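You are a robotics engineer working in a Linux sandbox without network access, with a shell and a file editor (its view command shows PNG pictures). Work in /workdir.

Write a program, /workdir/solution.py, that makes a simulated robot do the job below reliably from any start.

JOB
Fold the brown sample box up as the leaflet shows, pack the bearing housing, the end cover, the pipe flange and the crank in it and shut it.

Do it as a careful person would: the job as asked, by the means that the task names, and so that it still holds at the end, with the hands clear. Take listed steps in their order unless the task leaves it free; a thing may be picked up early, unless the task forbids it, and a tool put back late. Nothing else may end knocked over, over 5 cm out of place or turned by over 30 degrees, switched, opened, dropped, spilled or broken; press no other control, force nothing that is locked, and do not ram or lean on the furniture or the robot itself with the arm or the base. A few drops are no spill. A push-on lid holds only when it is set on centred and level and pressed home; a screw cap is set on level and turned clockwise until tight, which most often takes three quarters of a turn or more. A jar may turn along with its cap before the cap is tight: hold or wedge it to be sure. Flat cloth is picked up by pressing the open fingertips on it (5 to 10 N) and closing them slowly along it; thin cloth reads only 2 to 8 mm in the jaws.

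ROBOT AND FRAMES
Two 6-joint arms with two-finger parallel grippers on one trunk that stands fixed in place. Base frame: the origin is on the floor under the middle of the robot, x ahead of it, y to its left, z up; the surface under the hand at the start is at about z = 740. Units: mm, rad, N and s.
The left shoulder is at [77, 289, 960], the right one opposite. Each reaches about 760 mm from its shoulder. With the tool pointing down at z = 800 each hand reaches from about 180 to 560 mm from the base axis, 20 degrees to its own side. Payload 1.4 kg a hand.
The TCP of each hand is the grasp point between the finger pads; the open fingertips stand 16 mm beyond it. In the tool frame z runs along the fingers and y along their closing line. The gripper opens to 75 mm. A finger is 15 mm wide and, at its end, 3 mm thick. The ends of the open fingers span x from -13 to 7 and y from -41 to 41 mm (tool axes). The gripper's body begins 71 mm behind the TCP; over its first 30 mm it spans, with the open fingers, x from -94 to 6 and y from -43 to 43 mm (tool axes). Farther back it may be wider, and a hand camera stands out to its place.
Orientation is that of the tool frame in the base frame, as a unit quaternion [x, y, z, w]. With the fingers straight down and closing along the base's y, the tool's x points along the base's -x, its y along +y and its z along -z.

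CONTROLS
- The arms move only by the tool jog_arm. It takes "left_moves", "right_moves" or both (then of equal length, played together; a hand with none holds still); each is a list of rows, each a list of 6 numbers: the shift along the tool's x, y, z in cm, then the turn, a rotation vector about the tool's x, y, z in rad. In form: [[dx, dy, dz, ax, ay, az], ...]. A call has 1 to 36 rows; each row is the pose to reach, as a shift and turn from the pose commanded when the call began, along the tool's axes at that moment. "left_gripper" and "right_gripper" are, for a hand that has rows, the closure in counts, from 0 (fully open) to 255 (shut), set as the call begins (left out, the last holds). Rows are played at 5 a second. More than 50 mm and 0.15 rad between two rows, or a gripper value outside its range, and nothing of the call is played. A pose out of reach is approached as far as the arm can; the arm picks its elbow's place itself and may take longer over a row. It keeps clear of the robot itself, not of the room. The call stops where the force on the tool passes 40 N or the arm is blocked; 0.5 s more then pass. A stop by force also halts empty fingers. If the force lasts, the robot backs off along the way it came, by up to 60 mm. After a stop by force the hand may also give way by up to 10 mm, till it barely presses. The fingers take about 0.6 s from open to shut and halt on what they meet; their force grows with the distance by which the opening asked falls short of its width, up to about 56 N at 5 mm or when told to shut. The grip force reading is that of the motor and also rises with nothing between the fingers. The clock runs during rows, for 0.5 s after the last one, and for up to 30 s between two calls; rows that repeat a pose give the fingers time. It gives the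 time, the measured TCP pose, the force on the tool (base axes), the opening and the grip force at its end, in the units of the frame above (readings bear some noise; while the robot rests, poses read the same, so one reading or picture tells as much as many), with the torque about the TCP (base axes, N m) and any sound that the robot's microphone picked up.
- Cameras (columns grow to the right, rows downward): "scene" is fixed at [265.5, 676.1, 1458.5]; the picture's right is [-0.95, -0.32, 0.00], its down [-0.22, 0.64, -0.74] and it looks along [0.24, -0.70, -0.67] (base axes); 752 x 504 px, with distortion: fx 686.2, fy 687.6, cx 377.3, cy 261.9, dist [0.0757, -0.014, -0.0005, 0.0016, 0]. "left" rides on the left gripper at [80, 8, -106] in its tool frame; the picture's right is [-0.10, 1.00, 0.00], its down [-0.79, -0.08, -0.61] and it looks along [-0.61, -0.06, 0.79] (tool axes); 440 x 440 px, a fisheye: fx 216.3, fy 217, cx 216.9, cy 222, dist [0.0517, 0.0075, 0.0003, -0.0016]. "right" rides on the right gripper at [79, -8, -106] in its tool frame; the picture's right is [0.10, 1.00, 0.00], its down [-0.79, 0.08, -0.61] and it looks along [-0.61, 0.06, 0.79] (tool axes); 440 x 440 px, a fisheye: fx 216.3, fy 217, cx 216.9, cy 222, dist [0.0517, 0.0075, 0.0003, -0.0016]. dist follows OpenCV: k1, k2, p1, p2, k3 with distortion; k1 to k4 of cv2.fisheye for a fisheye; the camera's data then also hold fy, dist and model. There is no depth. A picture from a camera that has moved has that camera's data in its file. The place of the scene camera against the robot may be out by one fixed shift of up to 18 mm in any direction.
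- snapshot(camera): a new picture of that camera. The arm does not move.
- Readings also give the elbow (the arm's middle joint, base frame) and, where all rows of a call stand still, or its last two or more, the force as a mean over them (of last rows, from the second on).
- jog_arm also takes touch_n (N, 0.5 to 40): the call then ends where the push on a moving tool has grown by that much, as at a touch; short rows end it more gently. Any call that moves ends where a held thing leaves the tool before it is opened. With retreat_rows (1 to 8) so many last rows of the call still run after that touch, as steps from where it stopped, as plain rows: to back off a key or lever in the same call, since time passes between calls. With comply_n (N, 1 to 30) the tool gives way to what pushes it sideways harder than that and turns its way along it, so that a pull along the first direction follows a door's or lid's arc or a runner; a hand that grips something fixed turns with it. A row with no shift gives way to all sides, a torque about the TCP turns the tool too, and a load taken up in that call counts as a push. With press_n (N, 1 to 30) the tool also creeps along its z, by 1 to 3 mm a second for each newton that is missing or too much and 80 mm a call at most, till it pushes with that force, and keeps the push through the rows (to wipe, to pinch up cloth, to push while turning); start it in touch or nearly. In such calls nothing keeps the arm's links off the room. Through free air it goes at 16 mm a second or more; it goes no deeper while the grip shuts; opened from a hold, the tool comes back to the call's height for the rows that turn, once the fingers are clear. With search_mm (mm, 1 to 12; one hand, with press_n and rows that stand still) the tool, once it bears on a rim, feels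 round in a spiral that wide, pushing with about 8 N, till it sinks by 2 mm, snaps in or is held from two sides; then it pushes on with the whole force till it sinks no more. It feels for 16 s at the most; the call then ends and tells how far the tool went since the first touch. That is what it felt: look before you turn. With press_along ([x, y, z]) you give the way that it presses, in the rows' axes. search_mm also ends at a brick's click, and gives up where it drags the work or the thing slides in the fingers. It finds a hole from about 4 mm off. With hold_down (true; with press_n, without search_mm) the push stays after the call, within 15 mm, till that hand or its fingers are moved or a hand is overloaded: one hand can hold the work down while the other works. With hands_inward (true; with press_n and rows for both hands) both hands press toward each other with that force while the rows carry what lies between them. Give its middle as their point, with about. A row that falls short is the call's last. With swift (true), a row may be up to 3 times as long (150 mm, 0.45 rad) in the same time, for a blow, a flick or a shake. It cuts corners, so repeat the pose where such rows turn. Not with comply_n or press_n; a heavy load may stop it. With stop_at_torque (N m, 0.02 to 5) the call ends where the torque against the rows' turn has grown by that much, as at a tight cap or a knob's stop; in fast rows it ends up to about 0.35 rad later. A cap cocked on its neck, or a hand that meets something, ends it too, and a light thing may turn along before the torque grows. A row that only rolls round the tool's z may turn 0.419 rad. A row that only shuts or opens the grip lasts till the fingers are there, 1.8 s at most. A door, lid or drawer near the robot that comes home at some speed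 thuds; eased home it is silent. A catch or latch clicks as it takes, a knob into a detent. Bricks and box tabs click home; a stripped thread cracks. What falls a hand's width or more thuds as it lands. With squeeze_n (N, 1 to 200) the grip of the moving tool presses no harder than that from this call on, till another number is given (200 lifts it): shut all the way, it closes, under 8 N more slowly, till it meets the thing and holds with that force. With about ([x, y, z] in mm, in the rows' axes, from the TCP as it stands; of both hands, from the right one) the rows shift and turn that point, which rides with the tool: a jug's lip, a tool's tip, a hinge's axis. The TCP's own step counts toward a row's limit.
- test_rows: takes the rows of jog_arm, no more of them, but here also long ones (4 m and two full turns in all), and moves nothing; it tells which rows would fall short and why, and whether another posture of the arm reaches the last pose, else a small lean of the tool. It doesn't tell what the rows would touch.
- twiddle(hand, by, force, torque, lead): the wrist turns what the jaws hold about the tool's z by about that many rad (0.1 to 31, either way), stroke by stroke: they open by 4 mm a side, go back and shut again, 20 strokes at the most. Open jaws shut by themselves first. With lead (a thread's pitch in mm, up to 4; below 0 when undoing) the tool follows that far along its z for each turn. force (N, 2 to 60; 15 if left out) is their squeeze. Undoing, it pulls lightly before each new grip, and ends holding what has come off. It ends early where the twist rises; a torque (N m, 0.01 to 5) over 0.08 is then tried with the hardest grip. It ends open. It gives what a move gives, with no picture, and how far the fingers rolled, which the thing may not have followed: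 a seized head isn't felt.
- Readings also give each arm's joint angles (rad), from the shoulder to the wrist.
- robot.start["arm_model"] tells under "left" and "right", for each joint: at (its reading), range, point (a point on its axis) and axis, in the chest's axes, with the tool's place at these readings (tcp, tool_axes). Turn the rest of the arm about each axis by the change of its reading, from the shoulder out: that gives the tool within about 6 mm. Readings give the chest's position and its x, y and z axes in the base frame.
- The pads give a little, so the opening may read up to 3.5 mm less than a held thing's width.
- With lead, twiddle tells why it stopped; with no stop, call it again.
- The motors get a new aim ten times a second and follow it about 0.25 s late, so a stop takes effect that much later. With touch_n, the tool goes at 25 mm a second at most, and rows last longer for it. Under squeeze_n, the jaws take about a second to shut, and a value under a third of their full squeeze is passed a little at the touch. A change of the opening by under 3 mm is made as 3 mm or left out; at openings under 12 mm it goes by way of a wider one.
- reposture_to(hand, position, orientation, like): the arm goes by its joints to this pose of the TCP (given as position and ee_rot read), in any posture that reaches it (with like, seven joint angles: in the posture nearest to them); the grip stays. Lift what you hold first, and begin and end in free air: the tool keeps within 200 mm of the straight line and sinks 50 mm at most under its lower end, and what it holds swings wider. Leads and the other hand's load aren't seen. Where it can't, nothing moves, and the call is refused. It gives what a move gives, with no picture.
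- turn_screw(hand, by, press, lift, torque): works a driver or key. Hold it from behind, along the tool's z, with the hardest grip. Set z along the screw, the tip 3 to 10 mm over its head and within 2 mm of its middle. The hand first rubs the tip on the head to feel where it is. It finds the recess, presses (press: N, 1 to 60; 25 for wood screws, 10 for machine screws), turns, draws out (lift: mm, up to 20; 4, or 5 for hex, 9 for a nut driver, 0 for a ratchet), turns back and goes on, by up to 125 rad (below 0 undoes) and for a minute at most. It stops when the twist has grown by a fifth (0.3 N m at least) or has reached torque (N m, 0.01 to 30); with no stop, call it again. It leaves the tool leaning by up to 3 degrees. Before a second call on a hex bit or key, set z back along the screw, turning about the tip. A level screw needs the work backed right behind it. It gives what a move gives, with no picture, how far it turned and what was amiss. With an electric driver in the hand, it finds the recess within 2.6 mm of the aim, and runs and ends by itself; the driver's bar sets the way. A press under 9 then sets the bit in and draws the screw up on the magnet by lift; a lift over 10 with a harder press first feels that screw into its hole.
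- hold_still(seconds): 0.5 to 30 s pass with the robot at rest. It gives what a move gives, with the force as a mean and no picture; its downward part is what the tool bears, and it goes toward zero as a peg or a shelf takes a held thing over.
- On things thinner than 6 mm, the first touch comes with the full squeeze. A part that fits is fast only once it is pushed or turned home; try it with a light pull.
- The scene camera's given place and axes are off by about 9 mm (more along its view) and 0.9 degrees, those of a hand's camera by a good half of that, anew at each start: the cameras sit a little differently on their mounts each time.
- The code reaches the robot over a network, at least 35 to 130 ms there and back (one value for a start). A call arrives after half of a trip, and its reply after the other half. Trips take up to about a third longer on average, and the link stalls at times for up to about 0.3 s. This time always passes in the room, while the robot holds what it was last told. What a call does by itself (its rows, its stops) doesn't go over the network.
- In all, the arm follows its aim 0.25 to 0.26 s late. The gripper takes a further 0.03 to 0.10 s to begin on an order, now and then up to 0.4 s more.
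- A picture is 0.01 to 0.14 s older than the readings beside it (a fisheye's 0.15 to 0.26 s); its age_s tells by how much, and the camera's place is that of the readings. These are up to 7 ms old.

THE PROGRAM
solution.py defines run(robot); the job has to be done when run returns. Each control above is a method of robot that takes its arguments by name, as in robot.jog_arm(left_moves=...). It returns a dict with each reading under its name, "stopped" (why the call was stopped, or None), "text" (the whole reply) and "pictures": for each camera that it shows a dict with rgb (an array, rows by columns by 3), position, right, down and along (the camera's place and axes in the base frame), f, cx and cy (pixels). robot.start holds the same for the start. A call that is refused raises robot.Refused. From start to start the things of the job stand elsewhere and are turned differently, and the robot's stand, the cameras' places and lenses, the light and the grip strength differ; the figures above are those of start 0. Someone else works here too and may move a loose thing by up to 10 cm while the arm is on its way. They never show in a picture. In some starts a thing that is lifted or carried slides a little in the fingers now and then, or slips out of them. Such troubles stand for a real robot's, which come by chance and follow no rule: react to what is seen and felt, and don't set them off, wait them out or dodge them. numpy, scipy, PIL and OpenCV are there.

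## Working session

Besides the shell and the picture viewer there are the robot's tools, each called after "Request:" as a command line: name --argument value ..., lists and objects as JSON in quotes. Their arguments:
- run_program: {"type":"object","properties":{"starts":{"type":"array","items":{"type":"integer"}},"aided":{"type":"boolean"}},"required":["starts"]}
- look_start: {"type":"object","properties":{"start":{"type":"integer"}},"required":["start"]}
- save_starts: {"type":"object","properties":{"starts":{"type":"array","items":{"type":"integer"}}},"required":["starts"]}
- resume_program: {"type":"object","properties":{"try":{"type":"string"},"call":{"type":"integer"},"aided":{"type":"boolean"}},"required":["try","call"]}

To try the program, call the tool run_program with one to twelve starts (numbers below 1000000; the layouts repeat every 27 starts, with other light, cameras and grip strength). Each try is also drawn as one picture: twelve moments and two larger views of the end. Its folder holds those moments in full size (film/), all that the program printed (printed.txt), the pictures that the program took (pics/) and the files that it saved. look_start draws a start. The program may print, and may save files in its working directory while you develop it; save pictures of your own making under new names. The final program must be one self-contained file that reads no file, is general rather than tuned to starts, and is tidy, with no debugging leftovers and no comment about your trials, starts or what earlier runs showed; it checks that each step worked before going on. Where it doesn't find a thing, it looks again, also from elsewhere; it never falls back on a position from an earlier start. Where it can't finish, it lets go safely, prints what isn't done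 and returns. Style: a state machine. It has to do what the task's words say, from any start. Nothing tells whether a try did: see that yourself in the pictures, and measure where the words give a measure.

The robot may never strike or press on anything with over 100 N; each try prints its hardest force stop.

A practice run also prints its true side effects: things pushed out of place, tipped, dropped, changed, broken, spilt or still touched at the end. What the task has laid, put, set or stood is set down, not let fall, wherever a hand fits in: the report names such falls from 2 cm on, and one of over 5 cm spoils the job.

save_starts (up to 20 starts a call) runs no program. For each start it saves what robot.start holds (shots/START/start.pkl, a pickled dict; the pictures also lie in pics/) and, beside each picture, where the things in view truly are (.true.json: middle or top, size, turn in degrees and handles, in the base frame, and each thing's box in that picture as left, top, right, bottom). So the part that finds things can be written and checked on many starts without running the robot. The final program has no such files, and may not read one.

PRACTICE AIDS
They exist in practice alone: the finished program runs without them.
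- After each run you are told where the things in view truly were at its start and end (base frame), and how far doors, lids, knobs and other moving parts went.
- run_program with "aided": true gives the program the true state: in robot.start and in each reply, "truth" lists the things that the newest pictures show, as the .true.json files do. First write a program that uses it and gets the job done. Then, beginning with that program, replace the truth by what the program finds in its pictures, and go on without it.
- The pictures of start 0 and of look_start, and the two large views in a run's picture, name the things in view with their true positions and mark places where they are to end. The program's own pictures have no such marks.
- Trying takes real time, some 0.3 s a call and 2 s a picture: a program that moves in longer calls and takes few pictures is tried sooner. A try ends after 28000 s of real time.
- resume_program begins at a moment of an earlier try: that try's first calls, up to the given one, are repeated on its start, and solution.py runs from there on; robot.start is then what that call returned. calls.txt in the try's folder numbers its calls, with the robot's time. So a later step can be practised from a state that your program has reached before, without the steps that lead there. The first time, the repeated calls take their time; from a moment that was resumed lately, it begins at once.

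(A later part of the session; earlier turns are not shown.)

```bash
cd /workdir && cat src/d_see.py src/e_cal.py src/f_parts.py
```

```text
# ---------------------------------------------------------------- seeing the box

NAMES = list(PANELS)
CELL = 4.0                                          # of the map that pictures are laid out on
MAP_X, MAP_Y = np.meshgrid(np.arange(0, 960, CELL), np.arange(-640, 640, CELL))
MAP_CORNER = vec(MAP_X[0, 0], MAP_Y[0, 0])


def sample(image, pixels):
    pixels = np.asarray(pixels, np.float32)
    rows = pixels.reshape(len(pixels), -1, 2)
    return cv2.remap(image, rows, None, cv2.INTER_LINEAR, borderMode=cv2.BORDER_REPLICATE).reshape(pixels.shape[:-1])


def border_points(outline, spacing):
    """Points along a polygon's sides, with the outward normal at each."""
    points, normals = [], []
    winding = np.sign(cv2.contourArea(np.float32(outline), oriented=True))
    for a, b in zip(outline, np.roll(outline, -1, axis=0)):
        length = np.linalg.norm(b - a)
        if length > 9:
            way = (b - a) / length
            for s in np.linspace(3, length - 3, max(2, int(length / spacing))):
                points.append(a + s * way)
                normals.append(winding * vec(way[1], -way[0]))
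    return np.array(points), np.array(normals)


def blank_raster():
    """Which panel lies at each half millimetre of the flat blank."""
    raster = np.full((1000, 600), -1, np.int16)
    for index, panel in enumerate(PANELS.values()):
        cv2.fillPoly(raster, [np.int32((panel.outline + RASTER_ORIGIN) * 2)], index)
    return raster


RASTER_ORIGIN = vec(150, 180)
RASTER = blank_raster()
BORDERS = {name: border_points(panel.outline, 5.0) for name, panel in PANELS.items()}


class View:
    """A picture from a hand's camera, taken with the fingers shut."""

    def __init__(self, picture, hand):
        self.hand, self.q, self.travel = hand, hand.q.copy(), hand.travel.copy()
        axes = orthonormal(np.transpose([picture["right"], picture["down"], picture["along"]]))
        self.seat = inverse(hand.reading) @ pose(picture["position"], axes)
        self.focal, self.centre = vec(picture["f"], picture["fy"]), vec(picture["cx"], picture["cy"])
        self.bearings = np.linspace(0, 1.4, 300)
        self.radii = self.bearings * np.polyval([*picture["dist"][::-1], 1], self.bearings ** 2)
        rgb = cv2.GaussianBlur(np.float32(picture["rgb"]), (0, 0), 0.7)
        self.valid = self.clear_pixels(rgb.shape[:2])
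        red, blue = rgb[..., 0], rgb[..., 2]
        grey = np.percentile(((red + 1) / (blue + 1))[self.valid > 0], 20)
        self.brown = red - grey * blue
        self.card = np.clip((self.brown / (red + grey * blue + 15) - 0.08) / 0.1, 0, 1)
        self.light = np.log(rgb.mean(axis=2) + 8)
        self.settle()

    def settle(self):
        """Puts the camera where the arm's calibration has it."""
        hand = self.hand
        self.camera = hand.true_pose(self.q + hand.backlash * self.travel) @ hand.mount @ self.seat

    def clear_pixels(self, shape):
        """One where neither the gripper nor the lens's rim is in the way."""
        valid = cv2.circle(np.zeros(shape, np.float32), (shape[1] // 2, shape[0] // 2), 233, 1, -1)
        corners = [(x, side * y, z) for side in (1, -1) for x, y, z in ((10, 7, 19), (8, 31, -62), (-60, 45, -62))]
        hull = np.int32(self.project(corners, self.seat))
        cv2.fillConvexPoly(valid, cv2.convexHull(hull), 0)
        valid[hull[1, 1] + 16:] = valid[0] = valid[:, 0] = valid[:, -1] = 0
        return valid

    def project(self, points, camera=None):
        local = apply(inverse(self.camera if camera is None else camera), points)
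        off_axis = np.linalg.norm(local[..., :2], axis=-1) + 1e-9
        radius = np.interp(np.arctan2(off_axis, local[..., 2]), self.bearings, self.radii)
        return local[..., :2] * (radius / off_axis)[..., None] * self.focal + self.centre

    def rays(self, pixels):
        flat = (pixels - self.centre) / self.focal
        radius = np.linalg.norm(flat, axis=-1, keepdims=True) + 1e-9
        bearing = np.interp(radius, self.radii, self.bearings)
        return np.concatenate([flat / radius * np.sin(bearing), np.cos(bearing)], axis=-1) @ self.camera[:3, :3].T

    def mapped(self, image, height=0.0):
        """An image of this view laid out on the map, as if all of it were that high above the table."""
        return sample(image, self.project(np.dstack([MAP_X, MAP_Y, np.full_like(MAP_X, TABLE + height)])))


def ranges(frame, index, eye, rays):
    """How far each ray goes before it meets one panel."""
    local = inverse(frame)
    eye, rays = apply(local, eye), rays @ local[:3, :3].T
    reach = (CARD * (eye[2] > CARD / 2) - eye[2]) / (rays[:, 2] + 1e-12)
    cells = np.clip((eye[:2] + reach[:, None] * rays[:, :2] + RASTER_ORIGIN) * 2, 0, (599, 999)).astype(int)
    return np.where((RASTER[cells[:, 1], cells[:, 0]] == index) & (reach > 0), reach, np.inf)


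def nearest(reaches):
    """The panel that each ray meets first, or -1."""
    return np.where(np.isfinite(reaches.min(axis=0)), reaches.argmin(axis=0), -1)


def cast(frames, eye, rays):
    return np.array([ranges(frame, index, eye, rays) for index, frame in enumerate(frames)])


def locate(box, views, turns, reach):
    """Turns and shifts the box to where it covers most of the brown and least of the rest."""
    maps = [view.mapped((2 * view.card - 1) * view.valid) for view in views]
    half = 90
    near = np.hypot(MAP_X - box.place[0, 3], MAP_Y - box.place[1, 3]) <= reach
    found = []
    for angle in turns:
        turned = Box(box.place @ pose(rotation=rot_z(angle)), box.angles)
        corners = [turned.corners(name) for name in PANELS]
        score = 0
        for view, brown in zip(views, maps):
            eye, shadow = view.camera[:3, 3], np.zeros((2 * half + 1, 2 * half + 1), np.float32)
            for points in corners:
                fallen = eye + (points - eye) * (eye[2] - TABLE) / np.maximum(eye[2] - points[:, 2:], 30)
                cv2.fillPoly(shadow, [np.int32(((fallen - box.place[:3, 3])[:, :2] / CELL + half) * 8)], 1, shift=3)
            score = score + cv2.filter2D(brown, -1, shadow, borderType=cv2.BORDER_CONSTANT)
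        best = np.unravel_index(np.where(near, score, -np.inf).argmax(), near.shape)
        found.append((score[best], pose((MAP_X[best], MAP_Y[best], TABLE), turned.place[:3, :3])))
    return Box(max(found, key=lambda entry: entry[0])[1], box.angles)


class Shading:
    """Tells how badly a box explains what is brown in the pictures and how that is shaded."""

    def __init__(self, box, views):
        self.views, self.cache = [], {}
        for view in views:
            pixels = np.argwhere(view.valid[::2, ::2] > 0)[:, ::-1] * 2
            rays, eye = view.rays(pixels), view.camera[:3, 3]
            low, high = (apply(inverse(box.place), eye + rays * (TABLE + z - eye[2]) / rays[:, 2:]) for z in (0, 100))
            near = (rays[:, 2] < 0) & np.any([np.all(np.abs(p[:, :2] - (0, 65)) < (165, 255), axis=1)
                                              for p in (low, high)], axis=0)
            column, row = pixels[near].T
            self.views.append((eye, rays[near], view.card[row, column], view.light[row, column]))

    def cost(self, box):
        for index, name in enumerate(NAMES):
            frame = box.frame(name)
            if index not in self.cache or not np.array_equal(frame, self.cache[index][0]):
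                self.cache[index] = frame, [ranges(frame, index, eye, rays) for eye, rays, _, _ in self.views]
        total = 0.0
        for i, (_, _, card, light) in enumerate(self.views):
            label = nearest(np.array([self.cache[index][1][i] for index in range(len(NAMES))])) + 1
            mean = np.bincount(label, card * light) / (np.bincount(label, card) + 1e-6)
            uneven = np.minimum(((light - mean[label]) / 0.35) ** 2, 0.8)
            total += np.where(label > 0, 1 - card + card * uneven, card).sum()
        return total

    def scan(self, box, name, angles):
        return min((box.bent({name: angle}) for angle in angles), key=self.cost)


def match_edges(box, view, window):
    """Looks for the box's edges within so many pixels of where they are expected.

    Returns the panel, the point and the plane that it is seen in for each match, and how many were expected."""
    eye, frames = view.camera[:3, 3], [box.frame(name) for name in NAMES]
    owner, points, outward, faces = [], [], [], []
    for index, (frame, (flat, normals)) in enumerate(zip(frames, BORDERS.values())):
        inner = apply(inverse(frame), eye)[2] > CARD / 2
        owner += [index] * len(flat)
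        points.append(apply(frame, np.insert(flat, 2, CARD * inner, axis=1)))
        outward.append(normals @ frame[:3, :2].T)
        faces.append(frame[:3, 2] * (1 if inner else -1))
    owner, points, outward, faces = np.array(owner), np.vstack(points), np.vstack(outward), np.array(faces)
    tangents, pixels = np.cross(faces[owner], outward), view.project(points)
    normals = unit(view.project(points + tangents) - pixels + 1e-9)[:, ::-1] * (1, -1)
    normals *= np.sign(((view.project(points + outward) - pixels) * normals).sum(axis=1))[:, None]
    inside, beyond = (cast(frames, eye, view.rays(pixels + s * normals)) for s in (-3, 3))
    behind = nearest(beyond)
    open_air = behind < 0
    stands_out = (((faces[owner] * faces[behind]).sum(axis=1) < 0.85)
                  & (beyond.min(axis=0) > np.linalg.norm(points - eye, axis=1) - 8))
    steps = np.arange(-window - 3, window + 3.1, 0.5)
    lines = pixels[:, None] + steps[:, None] * normals[:, None]
    usable = (nearest(inside) == owner) & (open_air | stands_out) & (sample(view.valid, lines).min(axis=1) > 0.99)
    if not usable.any():
        return owner[usable], points[usable], points[usable], 0
    owner, points, tangents, pixels, normals, lines, open_air, behind = (
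        v[usable] for v in (owner, points, tangents, pixels, normals, lines, open_air, behind))
    brown, light, card = (sample(image, lines) for image in (view.brown, view.light, view.card))
    darker, lit = light[:, 4:-8] - light[:, 8:-4], (faces[owner, 2] - faces[behind, 2])[:, None]
    crease = np.where(np.abs(lit) > 0.35, darker * np.sign(lit), np.abs(darker)) / 0.07 * card[:, 12:] * card[:, :-12]
    outline = (brown[:, 4:-8] - brown[:, 8:-4]) / 4 * card[:, :-12] * (card[:, 12:] < 0.5)
    strength = np.where(open_air[:, None], outline, crease)
    rows, best = np.arange(len(owner)), (strength * (1 - 0.4 * (steps[6:-6] / window) ** 2)).argmax(axis=1)
    best = np.clip(best, 1, strength.shape[1] - 2)
    before, peak, after = (strength[rows, best + k] for k in (-1, 0, 1))
    offset = steps[6 + best] + 0.25 * np.clip((after - before) / np.maximum(2 * peak - before - after, 1e-6), -2, 2)
    planes = unit(np.cross(view.rays(pixels + offset[:, None] * normals), tangents))
    found = peak > 1
    return owner[found], points[found], planes[found], len(owner)


def align(box, views, doubts, wobble, windows):
    """Fits the box's place, the creases in doubt (by so many degrees) and the cameras to the edges seen.

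    Wobble is how far (mm, degrees) a camera may be off. Returns the box and the share of edges that fit."""
    names = list(doubts)
    spread = np.r_[20, 20, 10, list(doubts.values()), np.tile(np.repeat(wobble, 3), len(views))]
    moved, share = np.zeros(len(spread)), 0.0
    carried = np.array([[name in lineage(panel) for name in names] for panel in NAMES], float)
    for window in windows:
        slopes, errors, expected = [], [], 0
        for i, view in enumerate(views):
            owner, points, planes, count = match_edges(box, view, window)
            sight = points - view.camera[:3, 3]
            planes = planes * view.focal[0] / np.linalg.norm(sight, axis=1, keepdims=True)
            slope = np.zeros((len(points), len(spread)))
            slope[:, :2] = planes[:, :2]
            slope[:, 2] = np.radians(np.cross(points - box.place[:3, 3], planes)[:, 2])
            for k, name in enumerate(names):
                hinge = box.hinge(name)
                slope[:, 3 + k] = np.radians(np.cross(points - hinge[:3, 3], planes) @ hinge[:3, 1]) * carried[owner, k]
            first = 3 + len(names) + 6 * i
            slope[:, first:first + 6] = -np.c_[planes, np.radians(np.cross(sight, planes))]
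            slopes.append(slope)
            errors.append((planes * sight).sum(axis=1))
            expected += count
        slopes, errors, step = np.vstack(slopes), np.concatenate(errors), np.zeros(len(spread))
        for scale in np.geomspace(window, window / 5, 6):
            weighted = slopes.T * 0.3 / (1 + ((errors + slopes @ step) / scale) ** 2) ** 2
            step = -np.linalg.solve(weighted @ slopes + np.diag(spread ** -2.0), weighted @ errors + moved / spread ** 2)
        moved += step
        share = (np.abs(errors + slopes @ step) < 1.5).sum() / max(expected, 100)
        box = Box(pose(box.place[:3, 3] + (*step[:2], 0), rot_z(step[2]) @ box.place[:3, :3]),
                  box.angles | {name: box.angles[name] + step[3 + k] for k, name in enumerate(names)})
        for view, change in zip(views, step[3 + len(names):].reshape(-1, 6)):
            view.camera = pose(view.camera[:3, 3] + change[:3], exp_rot(np.radians(change[3:])) @ view.camera[:3, :3])
    return box, share


def measure(box, hoped, views, wide):
    """The box in these views, and the share of its edges that fit. A wide search also finds it far from its place."""
    guesses = [box.bent(hoped), box] if hoped else [box]
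    rough = locate(guesses[0], views, *((range(-90, 91, 6), 300) if wide else (range(-8, 9, 4), 60)))
    placed = []
    for guess in guesses + [rough]:
        for view in views:
            view.settle()
        placed.append((*align(guess, views, {}, WOBBLE, (10, 6, 4)), [view.camera for view in views]))
    best, _, cameras = max(placed, key=lambda entry: entry[1])
    for view, camera in zip(views, cameras):
        view.camera = camera
    shading, scanned = Shading(best, views), []
    for guess in guesses:
        guess = Box(best.place, guess.angles)
        for name in hoped:
            guess = shading.scan(guess, name, np.arange(-60 if "ear" in name else 0, 120, 5))
        for name in hoped:
            guess = shading.scan(guess, name, guess.angles[name] + np.arange(-10, 11, 2))
        scanned.append(guess)
    best = min(scanned, key=shading.cost)
    doubts = {name: 8.0 if name in hoped else 4.0 for name in NAMES if name in hoped or best.angles[name]}
    return align(best, views, doubts, WOBBLE, (5, 4, 3, 3))


def free_depth(views):
    """The x at which something white, such as the leaflet, begins beyond the box."""
    white, seen = np.zeros_like(MAP_X), np.zeros_like(MAP_X)
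    lane = (np.abs(MAP_Y) < 280) & (MAP_X > 480)
    for view in views:
        valid, light = view.mapped(view.valid) > 0.99, view.mapped(view.light)
        table = valid & (view.mapped(view.card) < 0.5) & (np.abs(MAP_Y) < 400) & (np.abs(MAP_X - 450) < 110)
        if table.sum() > 500:
            white += valid & (light > np.median(light[table]) + 0.4) & (view.mapped(view.card) < 0.5)
            seen += valid
    solid = ndimage.binary_opening(lane & (white > 0.6 * seen) & (seen > 1), np.ones((15, 5)))
    return float(MAP_X[solid].min(initial=800))


# ---------------------------------------------------------------- calibration

# Fingertips (x, y, height), the camera's heading and the lean about x and y, for the left hand.
CALIBRATION_POSES = ((400, 150, 100, 120, 0, 0), (280, 200, 90, 70, -25, -15), (440, 60, 180, 80, -15, 0),
                     (320, 20, 70, 90, 25, -25), (350, 130, 80, 180, 20, 0), (440, 20, 150, 245, -25, 0),
                     (280, -10, 110, 210, -15, -25), (280, 200, 100, 215, -25, -15), (330, 170, 170, 170, 0, 0))
# How far off the joints' zeros, the camera's seat, the shoulder's place and the joints' play may be.
CALIBRATION_SPREAD = np.r_[[1.0] * 3, [4.0] * 3, [5.0] * 3, [0.7] * 3, [10.0] * 3, [0.3] * 6]


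def calibrate(sightings, touches):
    """Sets the errors of both arms from their views of the flat blank and their touches on it.

    A sighting is a view with its camera's pose in the blank's frame; a touch is a hand with its joint angles.
    Returns the blank's place and the largest misfit (mm) among most of the sightings."""
    hands = sorted({view.hand for view, _ in sightings}, key=lambda hand: hand.name)
    first, seen = sightings[0]
    guess = first.camera @ inverse(seen)

    def misfits(x):
        place = pose((*x[:2], TABLE), rot_z(x[2]))
        for hand, values in zip(hands, x[3:].reshape(len(hands), -1) * CALIBRATION_SPREAD):
            hand.offsets, hand.mount = np.radians(values[:6]), nudge(values[6:12])
            hand.shift, hand.backlash = values[12:15], np.radians(values[15:])
        errors = []
        for view, seen in sightings:
            view.settle()
            off = view.seat @ inverse(view.camera) @ place @ seen @ inverse(view.seat)
            errors.append(np.r_[off[:3, 3], 100 * log_rot(off[:3, :3])])
        return place, np.array(errors)

    def residuals(x):
        errors = misfits(x)[1]
        heights = [2 * (apply(hand.true_pose(q), TIP)[2] - TABLE - CARD + 0.5) for hand, q in touches]
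        return np.r_[errors.ravel(), x[3:], heights]

    x = np.r_[guess[:2, 3], heading(guess[:, 0]), np.zeros(len(hands) * len(CALIBRATION_SPREAD))]
    x = optimize.least_squares(residuals, x, loss="soft_l1", f_scale=3.0, ftol=1e-4).x
    place, errors = misfits(x)
    return place, np.percentile(np.linalg.norm(errors[:, :3], axis=1), 85)


# ---------------------------------------------------------------- seeing the parts

PLATE, BOSS = 7.5, 22.0                             # heights of a part's plate and of its boss
GRAIN, PATCH = 1.25, 34                             # a likeness's cell, and half its side in cells


def circle(radius, centre=(0, 0), count=20):
    angles = np.linspace(0, 360, count, endpoint=False)
    return np.c_[cosd(angles), sind(angles)] * radius + centre


class Part:
    """A plate with bolt holes and a round boss; period is the turn after which it looks the same."""

    def __init__(self, name, outline, holes, boss, diameter, bore, period):
        self.name, self.outline, self.holes = name, np.array(outline, float), np.array(holes, float)
        self.boss, self.diameter, self.bore, self.period = vec(boss, 0, 0), diameter, bore, period

    def likeness(self, yaw, slant):
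        """Its shading on the plane of its plate, where each mm of height shows shifted by slant."""
        image, r = np.zeros((4 * PATCH + 2, 4 * PATCH + 2), np.float32), rot_z(yaw)[:2, :2]

        def paint(points, heights, shade):
            points = np.vstack([points @ r.T + slant * (z - PLATE) for z in heights])
            cv2.fillConvexPoly(image, cv2.convexHull(np.int32((points / GRAIN + PATCH + 0.25) * 16)), shade, shift=3)

        paint(self.outline, (0, PLATE), -0.45)
        paint(self.outline, (PLATE,), 0.68)
        for hole in self.holes:
            paint(circle(2.2, hole), (PLATE,), -0.1)
        paint(circle(self.diameter / 2, self.boss[:2]), (PLATE, BOSS), 0.35)
        paint(circle(self.diameter / 2, self.boss[:2]), (BOSS,), 1.0)
        if self.bore:
            paint(circle(self.bore / 2, self.boss[:2]), (BOSS,), 0.15)
        return detail(cv2.resize(image, None, fx=0.5, fy=0.5, interpolation=cv2.INTER_AREA), 1.25)


PARTS = (
    Part("bearing housing", circle(24), circle(20, count=3), 0, 34, 22, 120),
    Part("end cover", symmetric([(20, -22.5), (22.5, -20), (22.5, 20), (20, 22.5)]),
         symmetric([(17, -17), (17, 17)]), 0, 32, 0, 90),
    Part("pipe flange", symmetric([(3, -21.5), (32.5, -4), (32.5, 4), (3, 21.5)]),
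         symmetric([(22.5, 0)]), 0, 28, 16, 180),
    Part("crank", [(-31.5, -11), (-27, -15), (31.5, -9), (31.5, 9), (-27, 15), (-31.5, 11)],
         [(23, 0)], -15, 27, 14, 360),
)


def detail(image, blur):
    return cv2.GaussianBlur(image, (0, 0), blur) - cv2.GaussianBlur(image, (0, 0), 8)


def bare_light(view):
    """The picture's brightness, with the card and the gripper painted over in the tone around them."""
    bare = view.valid * (cv2.dilate(view.card, np.ones((3, 3))) < 0.5)
    around = cv2.GaussianBlur(view.light * bare, (0, 0), 12) / (cv2.GaussianBlur(bare, (0, 0), 12) + 1e-6)
    return np.where(bare > 0, view.light, around), bare


def spot_parts(view, most=14):
    """What stands out from the table like a part: (how alike, part, place) for each part at each such spot."""
    light, bare = bare_light(view)
    flat, eye = view.mapped(light, PLATE), view.camera[:3, 3]
    surround = cv2.medianBlur(np.uint8(np.clip((flat - 3) * 90, 0, 255)), 25) / 90 + 3
    blobs = cv2.GaussianBlur(np.float32(flat - surround), (0, 0), 2.2)
    sought = ((view.mapped(cv2.erode(bare, np.ones((3, 3))), PLATE) > 0.99) & (MAP_X > 160) & (blobs > 0.03)
              & (np.hypot(MAP_X - eye[0], MAP_Y - eye[1]) < 1.5 * (eye[2] - TABLE)))
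    peaks = np.argwhere(sought & (blobs == ndimage.maximum_filter(blobs, 11)))
    steps = np.arange(-PATCH - 18, PATCH + 19) * GRAIN
    found = []
    for row, column in sorted(peaks, key=lambda peak: -blobs[tuple(peak)])[:most]:
        spot = vec(MAP_X[row, column], MAP_Y[row, column], TABLE + PLATE)
        grid = spot + np.dstack([*np.meshgrid(steps, steps), np.zeros((len(steps),) * 2)])
        patch = detail(sample(light, view.project(grid)), 0.5)
        slant = (spot - eye)[:2] / (eye[2] - TABLE - BOSS)
        for part in PARTS:
            matches = []
            for yaw in range(0, part.period, 15):
                _, alike, _, cell = cv2.minMaxLoc(cv2.matchTemplate(patch, part.likeness(yaw, slant),
                                                                    cv2.TM_CCOEFF_NORMED))
                matches.append((alike, yaw, grid[cell[1] + PATCH, cell[0] + PATCH, :2]))
            alike, yaw, centre = max(matches, key=lambda match: match[0])
            found.append((alike, part, pose((*centre, TABLE), rot_z(yaw))))
    return found


def identify(found, least=0.6):
    """The places of the parts, the most alike first: each part once, and no two at one spot."""
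    places = {}
    for alike, part, place in sorted(found, key=lambda entry: -entry[0]):
        if alike > least and part not in places and all(gap(place, other)[0] > 35 for other in places.values()):
            places[part] = place
    return places
```

```bash
cd /workdir && cat src/g_eyes.py src/h_job.py; cat dev.py
```

```text
# ---------------------------------------------------------------- looking

WOBBLE = (1.5, 0.3)                                 # what a calibrated camera may still be off (mm, degrees)
UNCALIBRATED = (15.0, 5.0)
# Where the left hand looks over the table from: its fingertips (x, y, height) and its camera's heading.
OUTLOOKS = ((330, 170, 170, 170), (330, 340, 170, 180), (440, 250, 150, 120), (260, 240, 170, 205), (440, 300, 150, 230))


class Eyes:
    """Takes the hands' cameras to where they see a thing, and tells what they saw."""

    def __init__(self, rig):
        self.rig = rig
        self.limit = None

    def view(self, hand):
        return View(self.rig.call("snapshot", camera=hand.name)["pictures"][hand.name], hand)

    def views(self, stances):
        """Pictures from these poses, or from as near below them as the arms get."""
        targets = {}
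        for hand, stance in stances.items():
            q = hand.above(shifted(stance, (0, 0, -50)), apply(stance, TIP)[2] - TABLE)
            if q is None:
                raise Trouble(f"the {hand.name} hand can't look from {stance[:3, 3].round()}")
            targets[hand] = hand.true_pose(q)
        self.rig.travel(targets, grip=dict.fromkeys(targets, 0), squeeze_n=200, rest=2)
        return [self.view(hand) for hand in targets]

    def outlook(self, index):
        return self.views({hand: hand.stance(*OUTLOOKS[index]) for hand in self.rig.hands.values()})

    def find_blank(self):
        """Roughly where the flat blank lies, before the arms are calibrated."""
        for index in range(len(OUTLOOKS)):
            views, found = self.outlook(index), []
            for first in (0, 180):
                for view in views:
                    view.settle()
                rough = locate(Box(pose((420, 0, TABLE))), views, range(first, first + 180, 6), 400)
                found.append(align(rough, views, {}, UNCALIBRATED, (20, 14, 9, 6, 4, 3, 3)))
            box, share = max(found, key=lambda entry: entry[1])
            if share > 0.75:
                return box
        raise Trouble("the flat blank isn't to be seen")

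    def calibrate(self, box):
        """Learns how far the arms' readings are off, by looking at the blank and touching it."""
        rig, sightings, touches = self.rig, [], []
        side = float(np.clip(box.point(0, 65)[1], -50, 50))
        for hand in rig.hands.values():
            for stance in CALIBRATION_POSES:
                target = shifted(hand.stance(*stance), (0, side, 0))
                if hand.ease([target]) > 0.05:
                    rig.approach(hand, target, clear_of=hand.stance(0, -90, 0), rest=2)
                    view = self.view(hand)
                    seen, share = align(locate(box, [view], range(-12, 13, 4), 150), [view], {}, UNCALIBRATED,
                                        (20, 14, 9, 6, 4, 3, 3))
                    if share > 0.75:
                        sightings.append((view, inverse(seen.place) @ view.camera))
            if sum(view.hand is hand for view, _ in sightings) < 5:
                raise Trouble(f"the {hand.name} camera got too few clear views of the blank")
        place, misfit = calibrate(sightings, touches)
        P('   cal', len(sightings), misfit)
        if misfit > 4:
            raise Trouble("the views of the blank disagree")
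        spot = min((apply(place, (x, y, CARD)) for x in (-60, 0, 60) for y in range(-100, 240, 20)),
                   key=lambda point: np.hypot(point[0] - 385, point[1]))
        for hand in rig.hands.values():
            target = touching(spot, pointing_down(160 * hand.sign))
            rig.approach(hand, shifted(target, (0, 0, 20)))
            rig.move({hand: [target, hand.pressing(target, vec(0, 0, -5))]}, step=8, rest=2)
            P('   touch', apply(hand.pose, TIP) - spot, hand.push())
            touches.append((hand, hand.q.copy()))
            rig.move({hand: shifted(target, (0, 0, 30))})
        place, _ = calibrate(sightings, touches)
        self.limit = free_depth([view for view, _ in sightings])
        return Box(place)

    def look(self, box, hoped, focus):
        """The box as it is now; hoped holds the angles that the last move should have left."""
        for attempt in range(3):
            x, y, _ = box.point(0, focus)
            x, y = np.clip(x, 310, 400) - 30 * attempt, np.clip(y, -130, 130)
            views = self.views({hand: hand.stance(x, hand.sign * y + 175 + 25 * attempt, 170, 172 - 20 * attempt)
                                for hand in self.rig.hands.values()})
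            for wide in (False, True):
                seen, share = measure(box, hoped, views, wide)
                if share > 0.55:
                    return seen
        raise Trouble("the box isn't to be made out")

    def find_parts(self, wanted):
        """Looks over the table, from more and more places, till it has seen these parts."""
        found = []
        for index in range(len(OUTLOOKS)):
            for view in self.outlook(index):
                found += spot_parts(view)
            places = {part: place for part, place in identify(found, 0.65).items() if part in wanted}
            if len(places) == len(wanted):
                break
        return places

    def close_look(self, hand, part, place):
        """Where a part is, seen from just above where it was thought to be; None if it isn't near there."""
        outward = unit((place[:3, 3] - hand.chain.shoulder) * (1, 1, 0))
        stances = (touching(place[:3, 3] - back * outward + (0, 0, 90), pointing_down(heading(-outward)) @ rot_y(-lean))
                   for back, lean in ((-25, 0), (10, 0), (30, 15), (60, 30), (100, 35), (150, 35)))
        stance = next((s for s in stances if hand.ease([s]) > 0.08 and clear_of_leaflet(s, self.limit)), None)
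        if stance is None:
            raise Trouble(f"the {part.name} is out of reach")
        self.rig.approach(hand, stance, grip={hand: 0}, squeeze_n=200, rest=2)
        return identify(spot_parts(self.view(hand)), 0.62).get(part)


# ---------------------------------------------------------------- moving the parts

GRASP_HEIGHT = 17.0                                 # where the pads take a boss
SLOTS = ((44, 30), (44, -30), (-44, -30), (-44, 30))


def clear_of_leaflet(tool, limit):
    """Whether the gripper's body stays short of what stands at the back of the table."""
    corners = apply(tool, [(x, y, -71) for x in (-94, 6) for y in (-43, 43)])
    return all(x < limit - 10 or abs(y) > 330 for x, y, _ in corners)


def grasps(part, place, hand):
    """Poses of the tool on a part's boss, the upright ones first."""
    boss = apply(place, part.boss) + (0, 0, GRASP_HEIGHT)
    inward = heading(hand.chain.shoulder - boss)
    for lean, spread in ((0, 90), (15, 45), (30, 15), (42, 15), (52, 0)):
        axes = [pointing_down(inward + a) @ rot_y(-lean) for a in range(-spread, spread + 1, 15)]
        yield [pose(boss - r @ vec(-2, 0, 9), r) for r in axes]


class Packer:
    def __init__(self, rig, eyes):
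        self.rig, self.eyes = rig, eyes

    def plan(self, hand, part, place, goals, rise):
        """The easiest (grasp, release, goal) that takes the part to one of these places."""
        for poses in grasps(part, place, hand):
            options = []
            for grasp in poses:
                ease = hand.ease([grasp, shifted(grasp, (0, 0, rise))])
                if ease > 0.08 and clear_of_leaflet(grasp, self.eyes.limit):
                    for goal in goals:
                        release = goal @ inverse(place) @ grasp
                        askew = abs(wrap(heading(release[:, 0]) - 160 * hand.sign))
                        if askew < 70:
                            least = min(ease, hand.ease([release, shifted(release, (0, 0, rise))]), 0.3)
                            options.append((least - askew / 1000, least, grasp, release, goal))
            best = max(options, key=lambda option: option[0], default=None)
            if best and best[1] > 0.08:
                return best[2:]
        raise Trouble(f"the {hand.name} hand can't move the {part.name}")

    def move(self, hand, part, place, goals, over=0.0):
        """Takes a part by its boss to one of the goals, low over the table and then over a wall that high."""
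        rig = self.rig
        grasp, release, goal = self.plan(hand, part, place, goals, max(over, 30) + 8)
        rig.approach(hand, shifted(grasp, (0, 0, 30)), clear_of=release, grip={hand: 62}, squeeze_n=200)
        rig.move({hand: grasp}, step=12, rest=1)
        rig.move({hand: grasp}, grip={hand: 0}, squeeze_n=25, rest=4)
        width = hand.width
        P('   grasp', part.name, width)
        if abs(width - part.diameter + 2) > 6:
            raise Trouble(f"the {part.name} isn't in the fingers")
        hand.load = part
        rig.move({hand: shifted(grasp, (0, 0, 34))}, step=15)
        path, height = [], apply(grasp, TIP)[2] - TABLE + 32
        if over:
            gate = shifted(release, (0, 125 * hand.sign, 0))
            rig.travel({hand: shifted(gate, (0, 0, 32))}, height=height)
            path = [shifted(gate, (0, 0, over + 7)), shifted(release, (0, 0, over + 5))]
        else:
            rig.travel({hand: shifted(release, (0, 0, 32))}, height=height)
        rig.move({hand: path + [shifted(release, (0, 0, 8)), shifted(release, (0, 0, -4))]}, step=14, rest=1)
        if hand.width < width - 6:
            raise Trouble(f"the {part.name} has slipped out")
        hand.load = None
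        rig.move({hand: hand.aim}, grip={hand: width + 14}, squeeze_n=200)
        rig.move({hand: shifted(release, (0, 0, 60))}, step=15)
        return goal


# ---------------------------------------------------------------- the job

def station(x, y, yaw):
    return pose((x, y, TABLE), rot_z(yaw))


class Job:
    """The state machine. Each state looks, makes one move if its step isn't done, and names the next state."""

    STEPS = {"survey": ("finding the blank", 4), "clear": ("making room", 12), "lay_out": ("laying the blank out", 10),
             "sides": ("raising the sides", 22), "ears": ("tucking the ears in", 18),
             "front": ("rolling the front wall in", 22), "flap": ("creasing the flap", 14),
             "wings": ("creasing the wings", 28), "back": ("raising the back wall", 8),
             "pack": ("packing the parts", 20), "shut": ("shutting the lid", 10)}

    def __init__(self, robot):
        self.rig = Rig(robot)
        self.eyes, self.folder = Eyes(self.rig), Folder(self.rig)
        self.packer = Packer(self.rig, self.eyes)
        self.state, self.passes = "survey", dict.fromkeys(self.STEPS, 0)
        self.places, self.packed = {}, {}
        self.seen = False

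    def run(self):
        while self.state:
            self.passes[self.state] += 1
            if self.passes[self.state] > self.STEPS[self.state][1]:
                left = list(self.STEPS)[list(self.STEPS).index(self.state):]
                print("Not done:", ", ".join(self.STEPS[state][0] for state in left))
                break
            self.step()
        self.attempt(self.withdraw)

    def step(self):
        following = self.attempt(getattr(self, self.state))
        if following is False:
            self.seen = False
            self.attempt(self.recover)
        elif following == self.state:
            self.seen = False
        else:
            self.state = following

    def attempt(self, action):
        try:
            return action()
        except (Trouble, self.rig.robot.Refused) as trouble:
            print(f"{self.state}: {trouble}")
            P('  TROUBLE', self.state, trouble)
            return False

    def recover(self):
        """Sets down or lets go of what the hands hold, and lifts them clear."""
        rig = self.rig
        for hand in rig.hands.values():
            if hand.load and hand.width > 15:
                rig.move({hand: shifted(hand.pose, (0, 0, TABLE + 8 - apply(hand.pose, TIP)[2]))}, step=10)
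            hand.load = None
            opening = hand.width + 14 if hand.width > 1 else 0
            rig.move({hand: hand.pose}, grip={hand: opening}, squeeze_n=200)
            q = hand.above(hand.pose, max(rig.headroom, apply(hand.pose, TIP)[2] - TABLE + 30))
            if q is not None:
                rig.move({hand: hand.true_pose(q)}, step=20)

    def withdraw(self):
        self.rig.travel({hand: hand.stance(300, 300, 170) for hand in self.rig.hands.values()})

    def look(self, focus=0.0):
        """The box, seen anew if anything was done since the last look; focus is the y in it to look at."""
        folder = self.folder
        if not self.seen:
            folder.box = self.eyes.look(folder.box, folder.hoped, focus)
            folder.hoped, self.seen = {}, True
            self.rig.headroom = max(100.0, folder.box.extent()[2] - TABLE + 30)
        return folder.box

    def nearer_hand(self, point):
        return self.rig.left if point[1] > self.folder.box.place[1, 3] else self.rig.right

    def bring(self, target, slack, pivot=(0, 0)):
        """Slides the box toward a station; True if it was there already."""
        box, middle = self.folder.box, pose((*pivot, 0))
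        distance, angle = gap(box.place @ middle, target @ middle)
        if distance < slack[0] and angle < slack[1]:
            return True
        slide = self.folder.carry if box.angles["left side"] > 45 else self.folder.drag
        slide(box.glide(target, pivot, self.eyes.limit - 18))
        return False

    def fold(self, hand, name, pin, stages, along=0.0, **manner):
        """Tips a flat panel up; once its edge stands clear, pins the card at a point and sweeps the panel on."""
        folder, box = self.folder, self.folder.box
        if box.edge_height(name) < 9.5:
            folder.lift(hand, name, along)
        else:
            other = self.rig.other(hand)
            folder.hold(other, box.point(*pin, CARD), -box.hinge(list(stages[-1])[0])[:3, 0])
            folder.sweep(hand, name, stages, **manner)
            folder.let_go(other)

    def survey(self):
        for hand in self.rig.hands.values():
            self.rig.reposture(hand, shifted(hand.pose, (0, 0, 1)))
        self.folder.box = self.eyes.calibrate(self.eyes.find_blank())
        return "clear"

    def fetch(self, part, goals, over=0.0):
        """Has a close look at a part and moves it; goals gives the places open to a hand."""
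        place = self.places.pop(part)
        hand = self.rig.left if place[1, 3] > 0 else self.rig.right
        seen = self.eyes.close_look(hand, part, place)
        if seen is None:
            raise Trouble(f"the {part.name} isn't where it was")
        self.places[part] = seen
        if gap(seen, place)[0] > 30:
            raise Trouble(f"the {part.name} has been moved")
        del self.places[part]
        return self.packer.move(hand, part, seen, goals(hand), over)

    def clear(self):
        """Sets the parts aside that lie where the box will be slid and turned."""
        if len(self.places) < len(PARTS):
            self.places = self.eyes.find_parts(PARTS)
        part = next((p for p in self.places if abs(self.places[p][1, 3]) < 350 or self.places[p][0, 3] > 540), None)
        if part is None:
            return "lay_out"

        def spots(hand):
            def room(spot):
                others = (np.linalg.norm(place[:2, 3] - spot) for place in self.places.values())
                return min([100, *others]) - spot[0] / 50 - abs(spot[1]) / 50
            best = max((vec(x, y * hand.sign) for x in range(380, 501, 20) for y in range(390, 471, 20)), key=room)
            return [station(*best, yaw) for yaw in range(0, 360, 45)]

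        self.places[part] = self.fetch(part, spots)
        return "clear"

    def lay_out(self):
        """Slides the blank to where each hand reaches one of its sides."""
        box, limit = self.look(65), self.eyes.limit
        away = limit > 650 and wrap(heading(box.place[:, 0])) < 10
        target = station(min(375, limit - 320), 0, -90) if away else station(min(425, limit - 190), 0, 90)
        return "sides" if self.bring(target, (15, 6), (0, 65)) else "lay_out"

    def sides(self):
        box = self.look()
        for side in SIDES:
            name = side + " side"
            if box.angles[name] < 74:
                hand = self.nearer_hand(box.hinge(name)[:3, 3])
                along = -30 * np.sign(box.hinge(name)[0, 1])
                self.fold(hand, name, (72 if side == "left" else -72, 0), [{name: 138}], along, crush=True, ease_out=True)
                if self.folder.hoped[name] > 45:
                    self.folder.hoped = {name: 84, side + " front ear": -42, side + " back ear": -42}
                return "sides"
        return "ears"

    def front_station(self):
        return self.bring(station(380, -105, 0), (18, 6))

    def ears(self):
        box = self.look()
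        out = [name for name in PANELS if "ear" in name and box.angles[name] < 66]
        for name in out:
            eases = {hand: self.folder.ear_path(hand, name)[0] for hand in self.rig.hands.values()}
            hand = max(eases, key=lambda hand: eases[hand] + 0.01 * hand.sign * np.sign(box.hinge(name)[1, 3]))
            if eases[hand] > 0.08:
                self.folder.tuck_ear(hand, name)
                return "ears"
        if not out:
            return "front"
        if self.front_station():
            raise Trouble(f"the {out[0]} is out of reach")
        return "ears"

    def front(self):
        box, rig, folder = self.look(-40), self.rig, self.folder
        if not self.front_station():
            return "front"
        wall, top, inner = (box.angles[name] for name in FRONT)
        if wall > 80 and top + inner > 160:
            return "flap"
        if wall + top + inner < 105:
            stages = [dict(zip(FRONT, angles)) for angles in ((45, 12, 22), (86, 15, 28), (88, 55, 42), (88, 80, 55))]
            self.fold(rig.right, "inner wall", (0, 70), stages, lean=(-30, -5))
        else:
            folder.hold(rig.left, box.point(0, 70, CARD), -box.place[:3, 1])
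            folder.roll_in(rig.right)
            folder.let_go(rig.left)
        return "front"

    def flap(self):
        box = self.look(200)
        if box.angles["flap"] > 92:
            return "wings"
        if self.front_station():
            self.fold(self.rig.left, "flap", (0, 138), [{"flap": 138}], crush=True)
        return "flap"

    def lid_station(self):
        place = station(min(350, self.eyes.limit - 285), 5, 85) @ pose((0, -187, 0))
        return self.bring(place, (15, 5), (0, 187))

    def wings(self):
        box = self.look(170)
        if not self.lid_station():
            return "wings"
        for hand, name in ((self.rig.left, "right wing"), (self.rig.right, "left wing")):
            if box.angles[name] < 46:
                self.fold(hand, name, (-68 * hand.sign, 190), [{name: 105 if box.angles[name] < 35 else 115}])
                return "wings"
        return "back"

    def back(self):
        box = self.look(130)
        if box.angles["back wall"] > 23:
            return "pack"
        if self.lid_station():
            self.folder.raise_lid(self.rig.left, "right wing")
        return "back"

    def pack(self):
        box = self.look(30)
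        if not self.bring(station(412, 0, 90), (14, 5)):
            return "pack"
        loose = [part for part in PARTS if part not in self.packed]
        if not loose:
            return "shut"
        if any(part not in self.places for part in loose):
            self.places = self.eyes.find_parts(loose)
        part = next((part for part in loose if part in self.places), None)
        if part is None:
            raise Trouble(f"the {loose[0].name} isn't to be seen")
        free = [slot for slot in SLOTS if slot not in self.packed.values()]

        def spots(hand):
            slot = max(free, key=lambda slot: slot[0] * hand.sign)
            turns = range(0, 360, 30 if part.period == 120 else min(part.period, 180))
            return [box.place @ pose((*slot, CARD), rot_z(yaw)) for yaw in turns]

        goal = self.fetch(part, spots, over=39)
        self.packed[part] = min(free, key=lambda slot: np.linalg.norm(box.point(*slot) - goal[:3, 3]))
        return "pack"

    def shut(self):
        box = self.look(30)
        slope = box.angles["back wall"] + box.angles["lid"]
        if slope > 176:
            return None
        if slope < 135:
            self.folder.lower_lid()
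        else:
            self.folder.press_lid(self.rig.left)
        return "shut"


def run(robot):
    Job(robot).run()
import sys,glob,pickle,json,os
sys.path.insert(0,'/workdir')
import numpy as np,cv2
np.set_printoptions(precision=2,suppress=True,linewidth=220)
def load(*names):
    ns={}
    exec(compile(''.join(open('/workdir/src/'+n).read() for n in names),'joined','exec'),ns)
    return ns
def loadpic(f):
    p=json.load(open(f.replace('.png','.json')));p['rgb']=cv2.imread(f)[...,::-1].copy();return p
def start(i): return pickle.load(open(f'/workdir/shots/{i}/start.pkl','rb'))
def rundir(n): return glob.glob(f'/workdir/runs/{n:03d}_*')[0]
def views_of(ns,d):
    """list of (View, record) from a run dir"""
    import copy
    st=start(0);out=[]
    for r in pickle.load(open(d+'/views.pkl','rb')):
        h=ns['Hand'](r['hand'],st);h.__dict__.update(r['state']);p=dict(r['pic']);p['rgb']=cv2.imdecode(p['rgb'],1)
        v=ns['View'](p,h);v.rgb=p['rgb'];out.append((v,r))
    return out
```

```bash
cd /workdir && (python3 mock.py 0 1 2 3 4 5 6 7 8 9 10 11 12 13 > v/m1.txt 2>&1 & python3 mock.py 14 15 16 17 18 19 20 21 22 23 24 25 26 > v/m2.txt 2>&1; wait); cat v/m1.txt v/m2.txt; cat src/x_lib.py | head -70
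```

```text
0 None [1, 5, 3, 5, 5, 5, 3, 7, 2, 6, 3] 360 695 []
1 None [1, 3, 4, 5, 5, 6, 3, 7, 2, 6, 3] 352 693 []
2 None [1, 4, 2, 5, 5, 5, 3, 7, 2, 6, 3] 348 668 []
3 None [1, 5, 2, 5, 5, 5, 3, 7, 2, 6, 3] 357 681 []
4 None [1, 5, 3, 5, 5, 5, 3, 7, 2, 6, 3] 360 696 []
5 None [1, 3, 2, 5, 5, 5, 3, 7, 2, 6, 3] 339 649 []
6 None [1, 4, 2, 5, 6, 5, 3, 7, 2, 6, 3] 355 692 []
7 None [1, 5, 2, 5, 5, 5, 3, 7, 2, 6, 3] 357 683 []
8 None [1, 4, 2, 5, 5, 5, 3, 7, 2, 6, 3] 348 668 []
9 None [1, 4, 3, 5, 6, 5, 3, 7, 2, 6, 3] 358 702 []
10 None [1, 5, 2, 5, 5, 5, 3, 7, 2, 6, 3] 357 685 []
11 None [1, 5, 2, 5, 6, 5, 3, 7, 2, 6, 3] 365 712 []
12 None [1, 4, 2, 5, 6, 5, 3, 7, 2, 6, 3] 356 698 []
13 None [1, 5, 2, 5, 6, 5, 3, 7, 2, 6, 3] 364 708 []
14 None [1, 4, 2, 5, 5, 5, 3, 7, 2, 6, 3] 348 672 []
15 None [1, 5, 2, 5, 6, 5, 3, 7, 2, 6, 3] 364 716 []
16 None [1, 4, 2, 5, 5, 5, 3, 7, 2, 6, 3] 348 673 []
17 None [1, 4, 2, 5, 6, 5, 3, 7, 2, 6, 3] 355 690 []
18 None [1, 5, 2, 5, 5, 5, 3, 7, 2, 6, 3] 357 686 []
19 None [1, 5, 2, 5, 6, 5, 3, 7, 2, 6, 3] 364 708 []
20 None [1, 4, 2, 5, 5, 5, 3, 7, 2, 6, 3] 348 667 []
21 lay_out [1, 4, 11, 0, 0, 0, 0, 0, 0, 0, 0] 104 156 ["  TROUBLE lay_out the hands can't slide the blank from where it lies"]
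22 None [1, 4, 2, 5, 5, 5, 3, 7, 2, 6, 3] 348 671 []
23 None [1, 5, 2, 5, 5, 5, 3, 7, 2, 6, 3] 357 680 []
24 None [1, 5, 2, 5, 5, 5, 3, 7, 2, 6, 3] 357 683 []
25 None [1, 4, 2, 5, 5, 5, 3, 7, 2, 6, 3] 348 673 []
26 None [1, 4, 2, 5, 5, 5, 3, 7, 2, 6, 3] 348 668 []
import numpy as np, pickle, time, cv2
from scipy.spatial.transform import Rotation as Rot
np.set_printoptions(precision=1,suppress=True,linewidth=200)
def pose(p,R):
    T=np.eye(4);T[:3,:3]=R;T[:3,3]=p;return T
def rv(v): return Rot.from_rotvec(v).as_matrix()
def logr(R): return Rot.from_matrix(R).as_rotvec()
def Rz(d): return rv([0,0,np.radians(d)])
def Ry(d): return rv([0,np.radians(d),0])
def Rx(d): return rv([np.radians(d),0,0])
DOWN=np.diag([-1.,1,-1])
def between(A,B,s): return pose(A[:3,3]+s*(B[:3,3]-A[:3,3]),A[:3,:3]@rv(s*logr(A[:3,:3].T@B[:3,:3])))
def dist(A,B): return np.linalg.norm(A[:3,3]-B[:3,3]),np.linalg.norm(logr(A[:3,:3].T@B[:3,:3]))
class Bot:
    def __init__(s,robot):
        s.r=robot;s.log=[];s.n=0;s.meas={};s.q={};s.take(robot.start)
        s.cmd={h:s.meas[h].copy() for h in('left','right')}
    def take(s,r):
        s.last=r
        for h in('left','right'):
            s.meas[h]=pose(r[h+'_position'],Rot.from_quat(r[h+'_ee_rot']).as_matrix());s.q[h]=np.array(r[h+'_joint angles'])
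    def call(s,name,**k):
        r=getattr(s.r,name)(**k);s.n+=1
        if 'clock' in r: s.take(r)
        s.log.append(dict(n=s.n,name=name,args=k,r={a:b for a,b in r.items() if a!='pictures'},meas={h:T.copy() for h,T in s.meas.items()},q=dict(s.q),cmd={h:T.copy() for h,T in s.cmd.items()},last={a:b for a,b in s.last.items() if a not in('pictures','truth','arm_model')}))
        return r
    def save(s): pickle.dump(s.log,open('log.pkl','wb'))
    def snap(s,c):
        return s.call('snapshot',camera=c)
    def reset(s,h,T):
        s.cmd[h]=T.copy()
        return s.call('reposture_to',hand=h,position=T[:3,3].tolist(),orientation=Rot.from_matrix(T[:3,:3]).as_quat().tolist())
    def move(s,left=None,right=None,step=30,astep=0.12,tail=0,**k):
        W={h:([w] if isinstance(w,np.ndarray) else list(w)) for h,w in(('left',left),('right',right)) if w is not None}
        n=max(len(w) for w in W.values())
        for h in W: W[h]=[s.cmd[h]]+W[h]+[W[h][-1]]*(n-len(W[h]))
        rows={h:[] for h in W}
        for i in range(n):
            m=max(1,*[int(np.ceil(max(dist(w[i],w[i+1])[0]/step,dist(w[i],w[i+1])[1]/astep)-1e-6)) for w in W.values()])
            for h,w in W.items(): rows[h]+=[between(w[i],w[i+1],(j+1)/m) for j in range(m)]
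        for h in W: rows[h]+=[rows[h][-1]]*tail
        N=len(rows[h])
        for a in range(0,N,36):
            args=dict(k);c0=dict(s.cmd)
            for h in W:
                inv=np.linalg.inv(s.cmd[h])
                args[h+'_moves']=[np.r_[(inv@T)[:3,3]/10,logr((inv@T)[:3,:3])].tolist() for T in rows[h][a:a+36]]
                s.cmd[h]=rows[h][a:a+36][-1]
            r=s.call('jog_arm',**args)
            if r['stopped']:
                print('STOP',s.n,r['stopped'])
                for h in W:
                    path=[c0[h]]+rows[h][a:a+36];best=None
                    for A,B in zip(path,path[1:]):
                        for t in np.linspace(0,1,21):
                            T=between(A,B,t);d=dist(T,s.meas[h]);d=d[0]+100*d[1]
                            if best is None or d<best[0]: best=(d,T)
                    s.cmd[h]=best[1]
                s.log[-1]['cmd']={h:T.copy() for h,T in s.cmd.items()}
                break
        return r
    def show(s,h,tag=''):
        m,c=s.meas[h],s.cmd[h]
        print(s.n,tag,h[0],'pos',m[:3,3],'m-c',m[:3,3]-c[:3,3],np.degrees(logr(m[:3,:3]@c[:3,:3].T)),'F',s.last.get(h+'_mean force',s.last[h+'_contact_force']))
```

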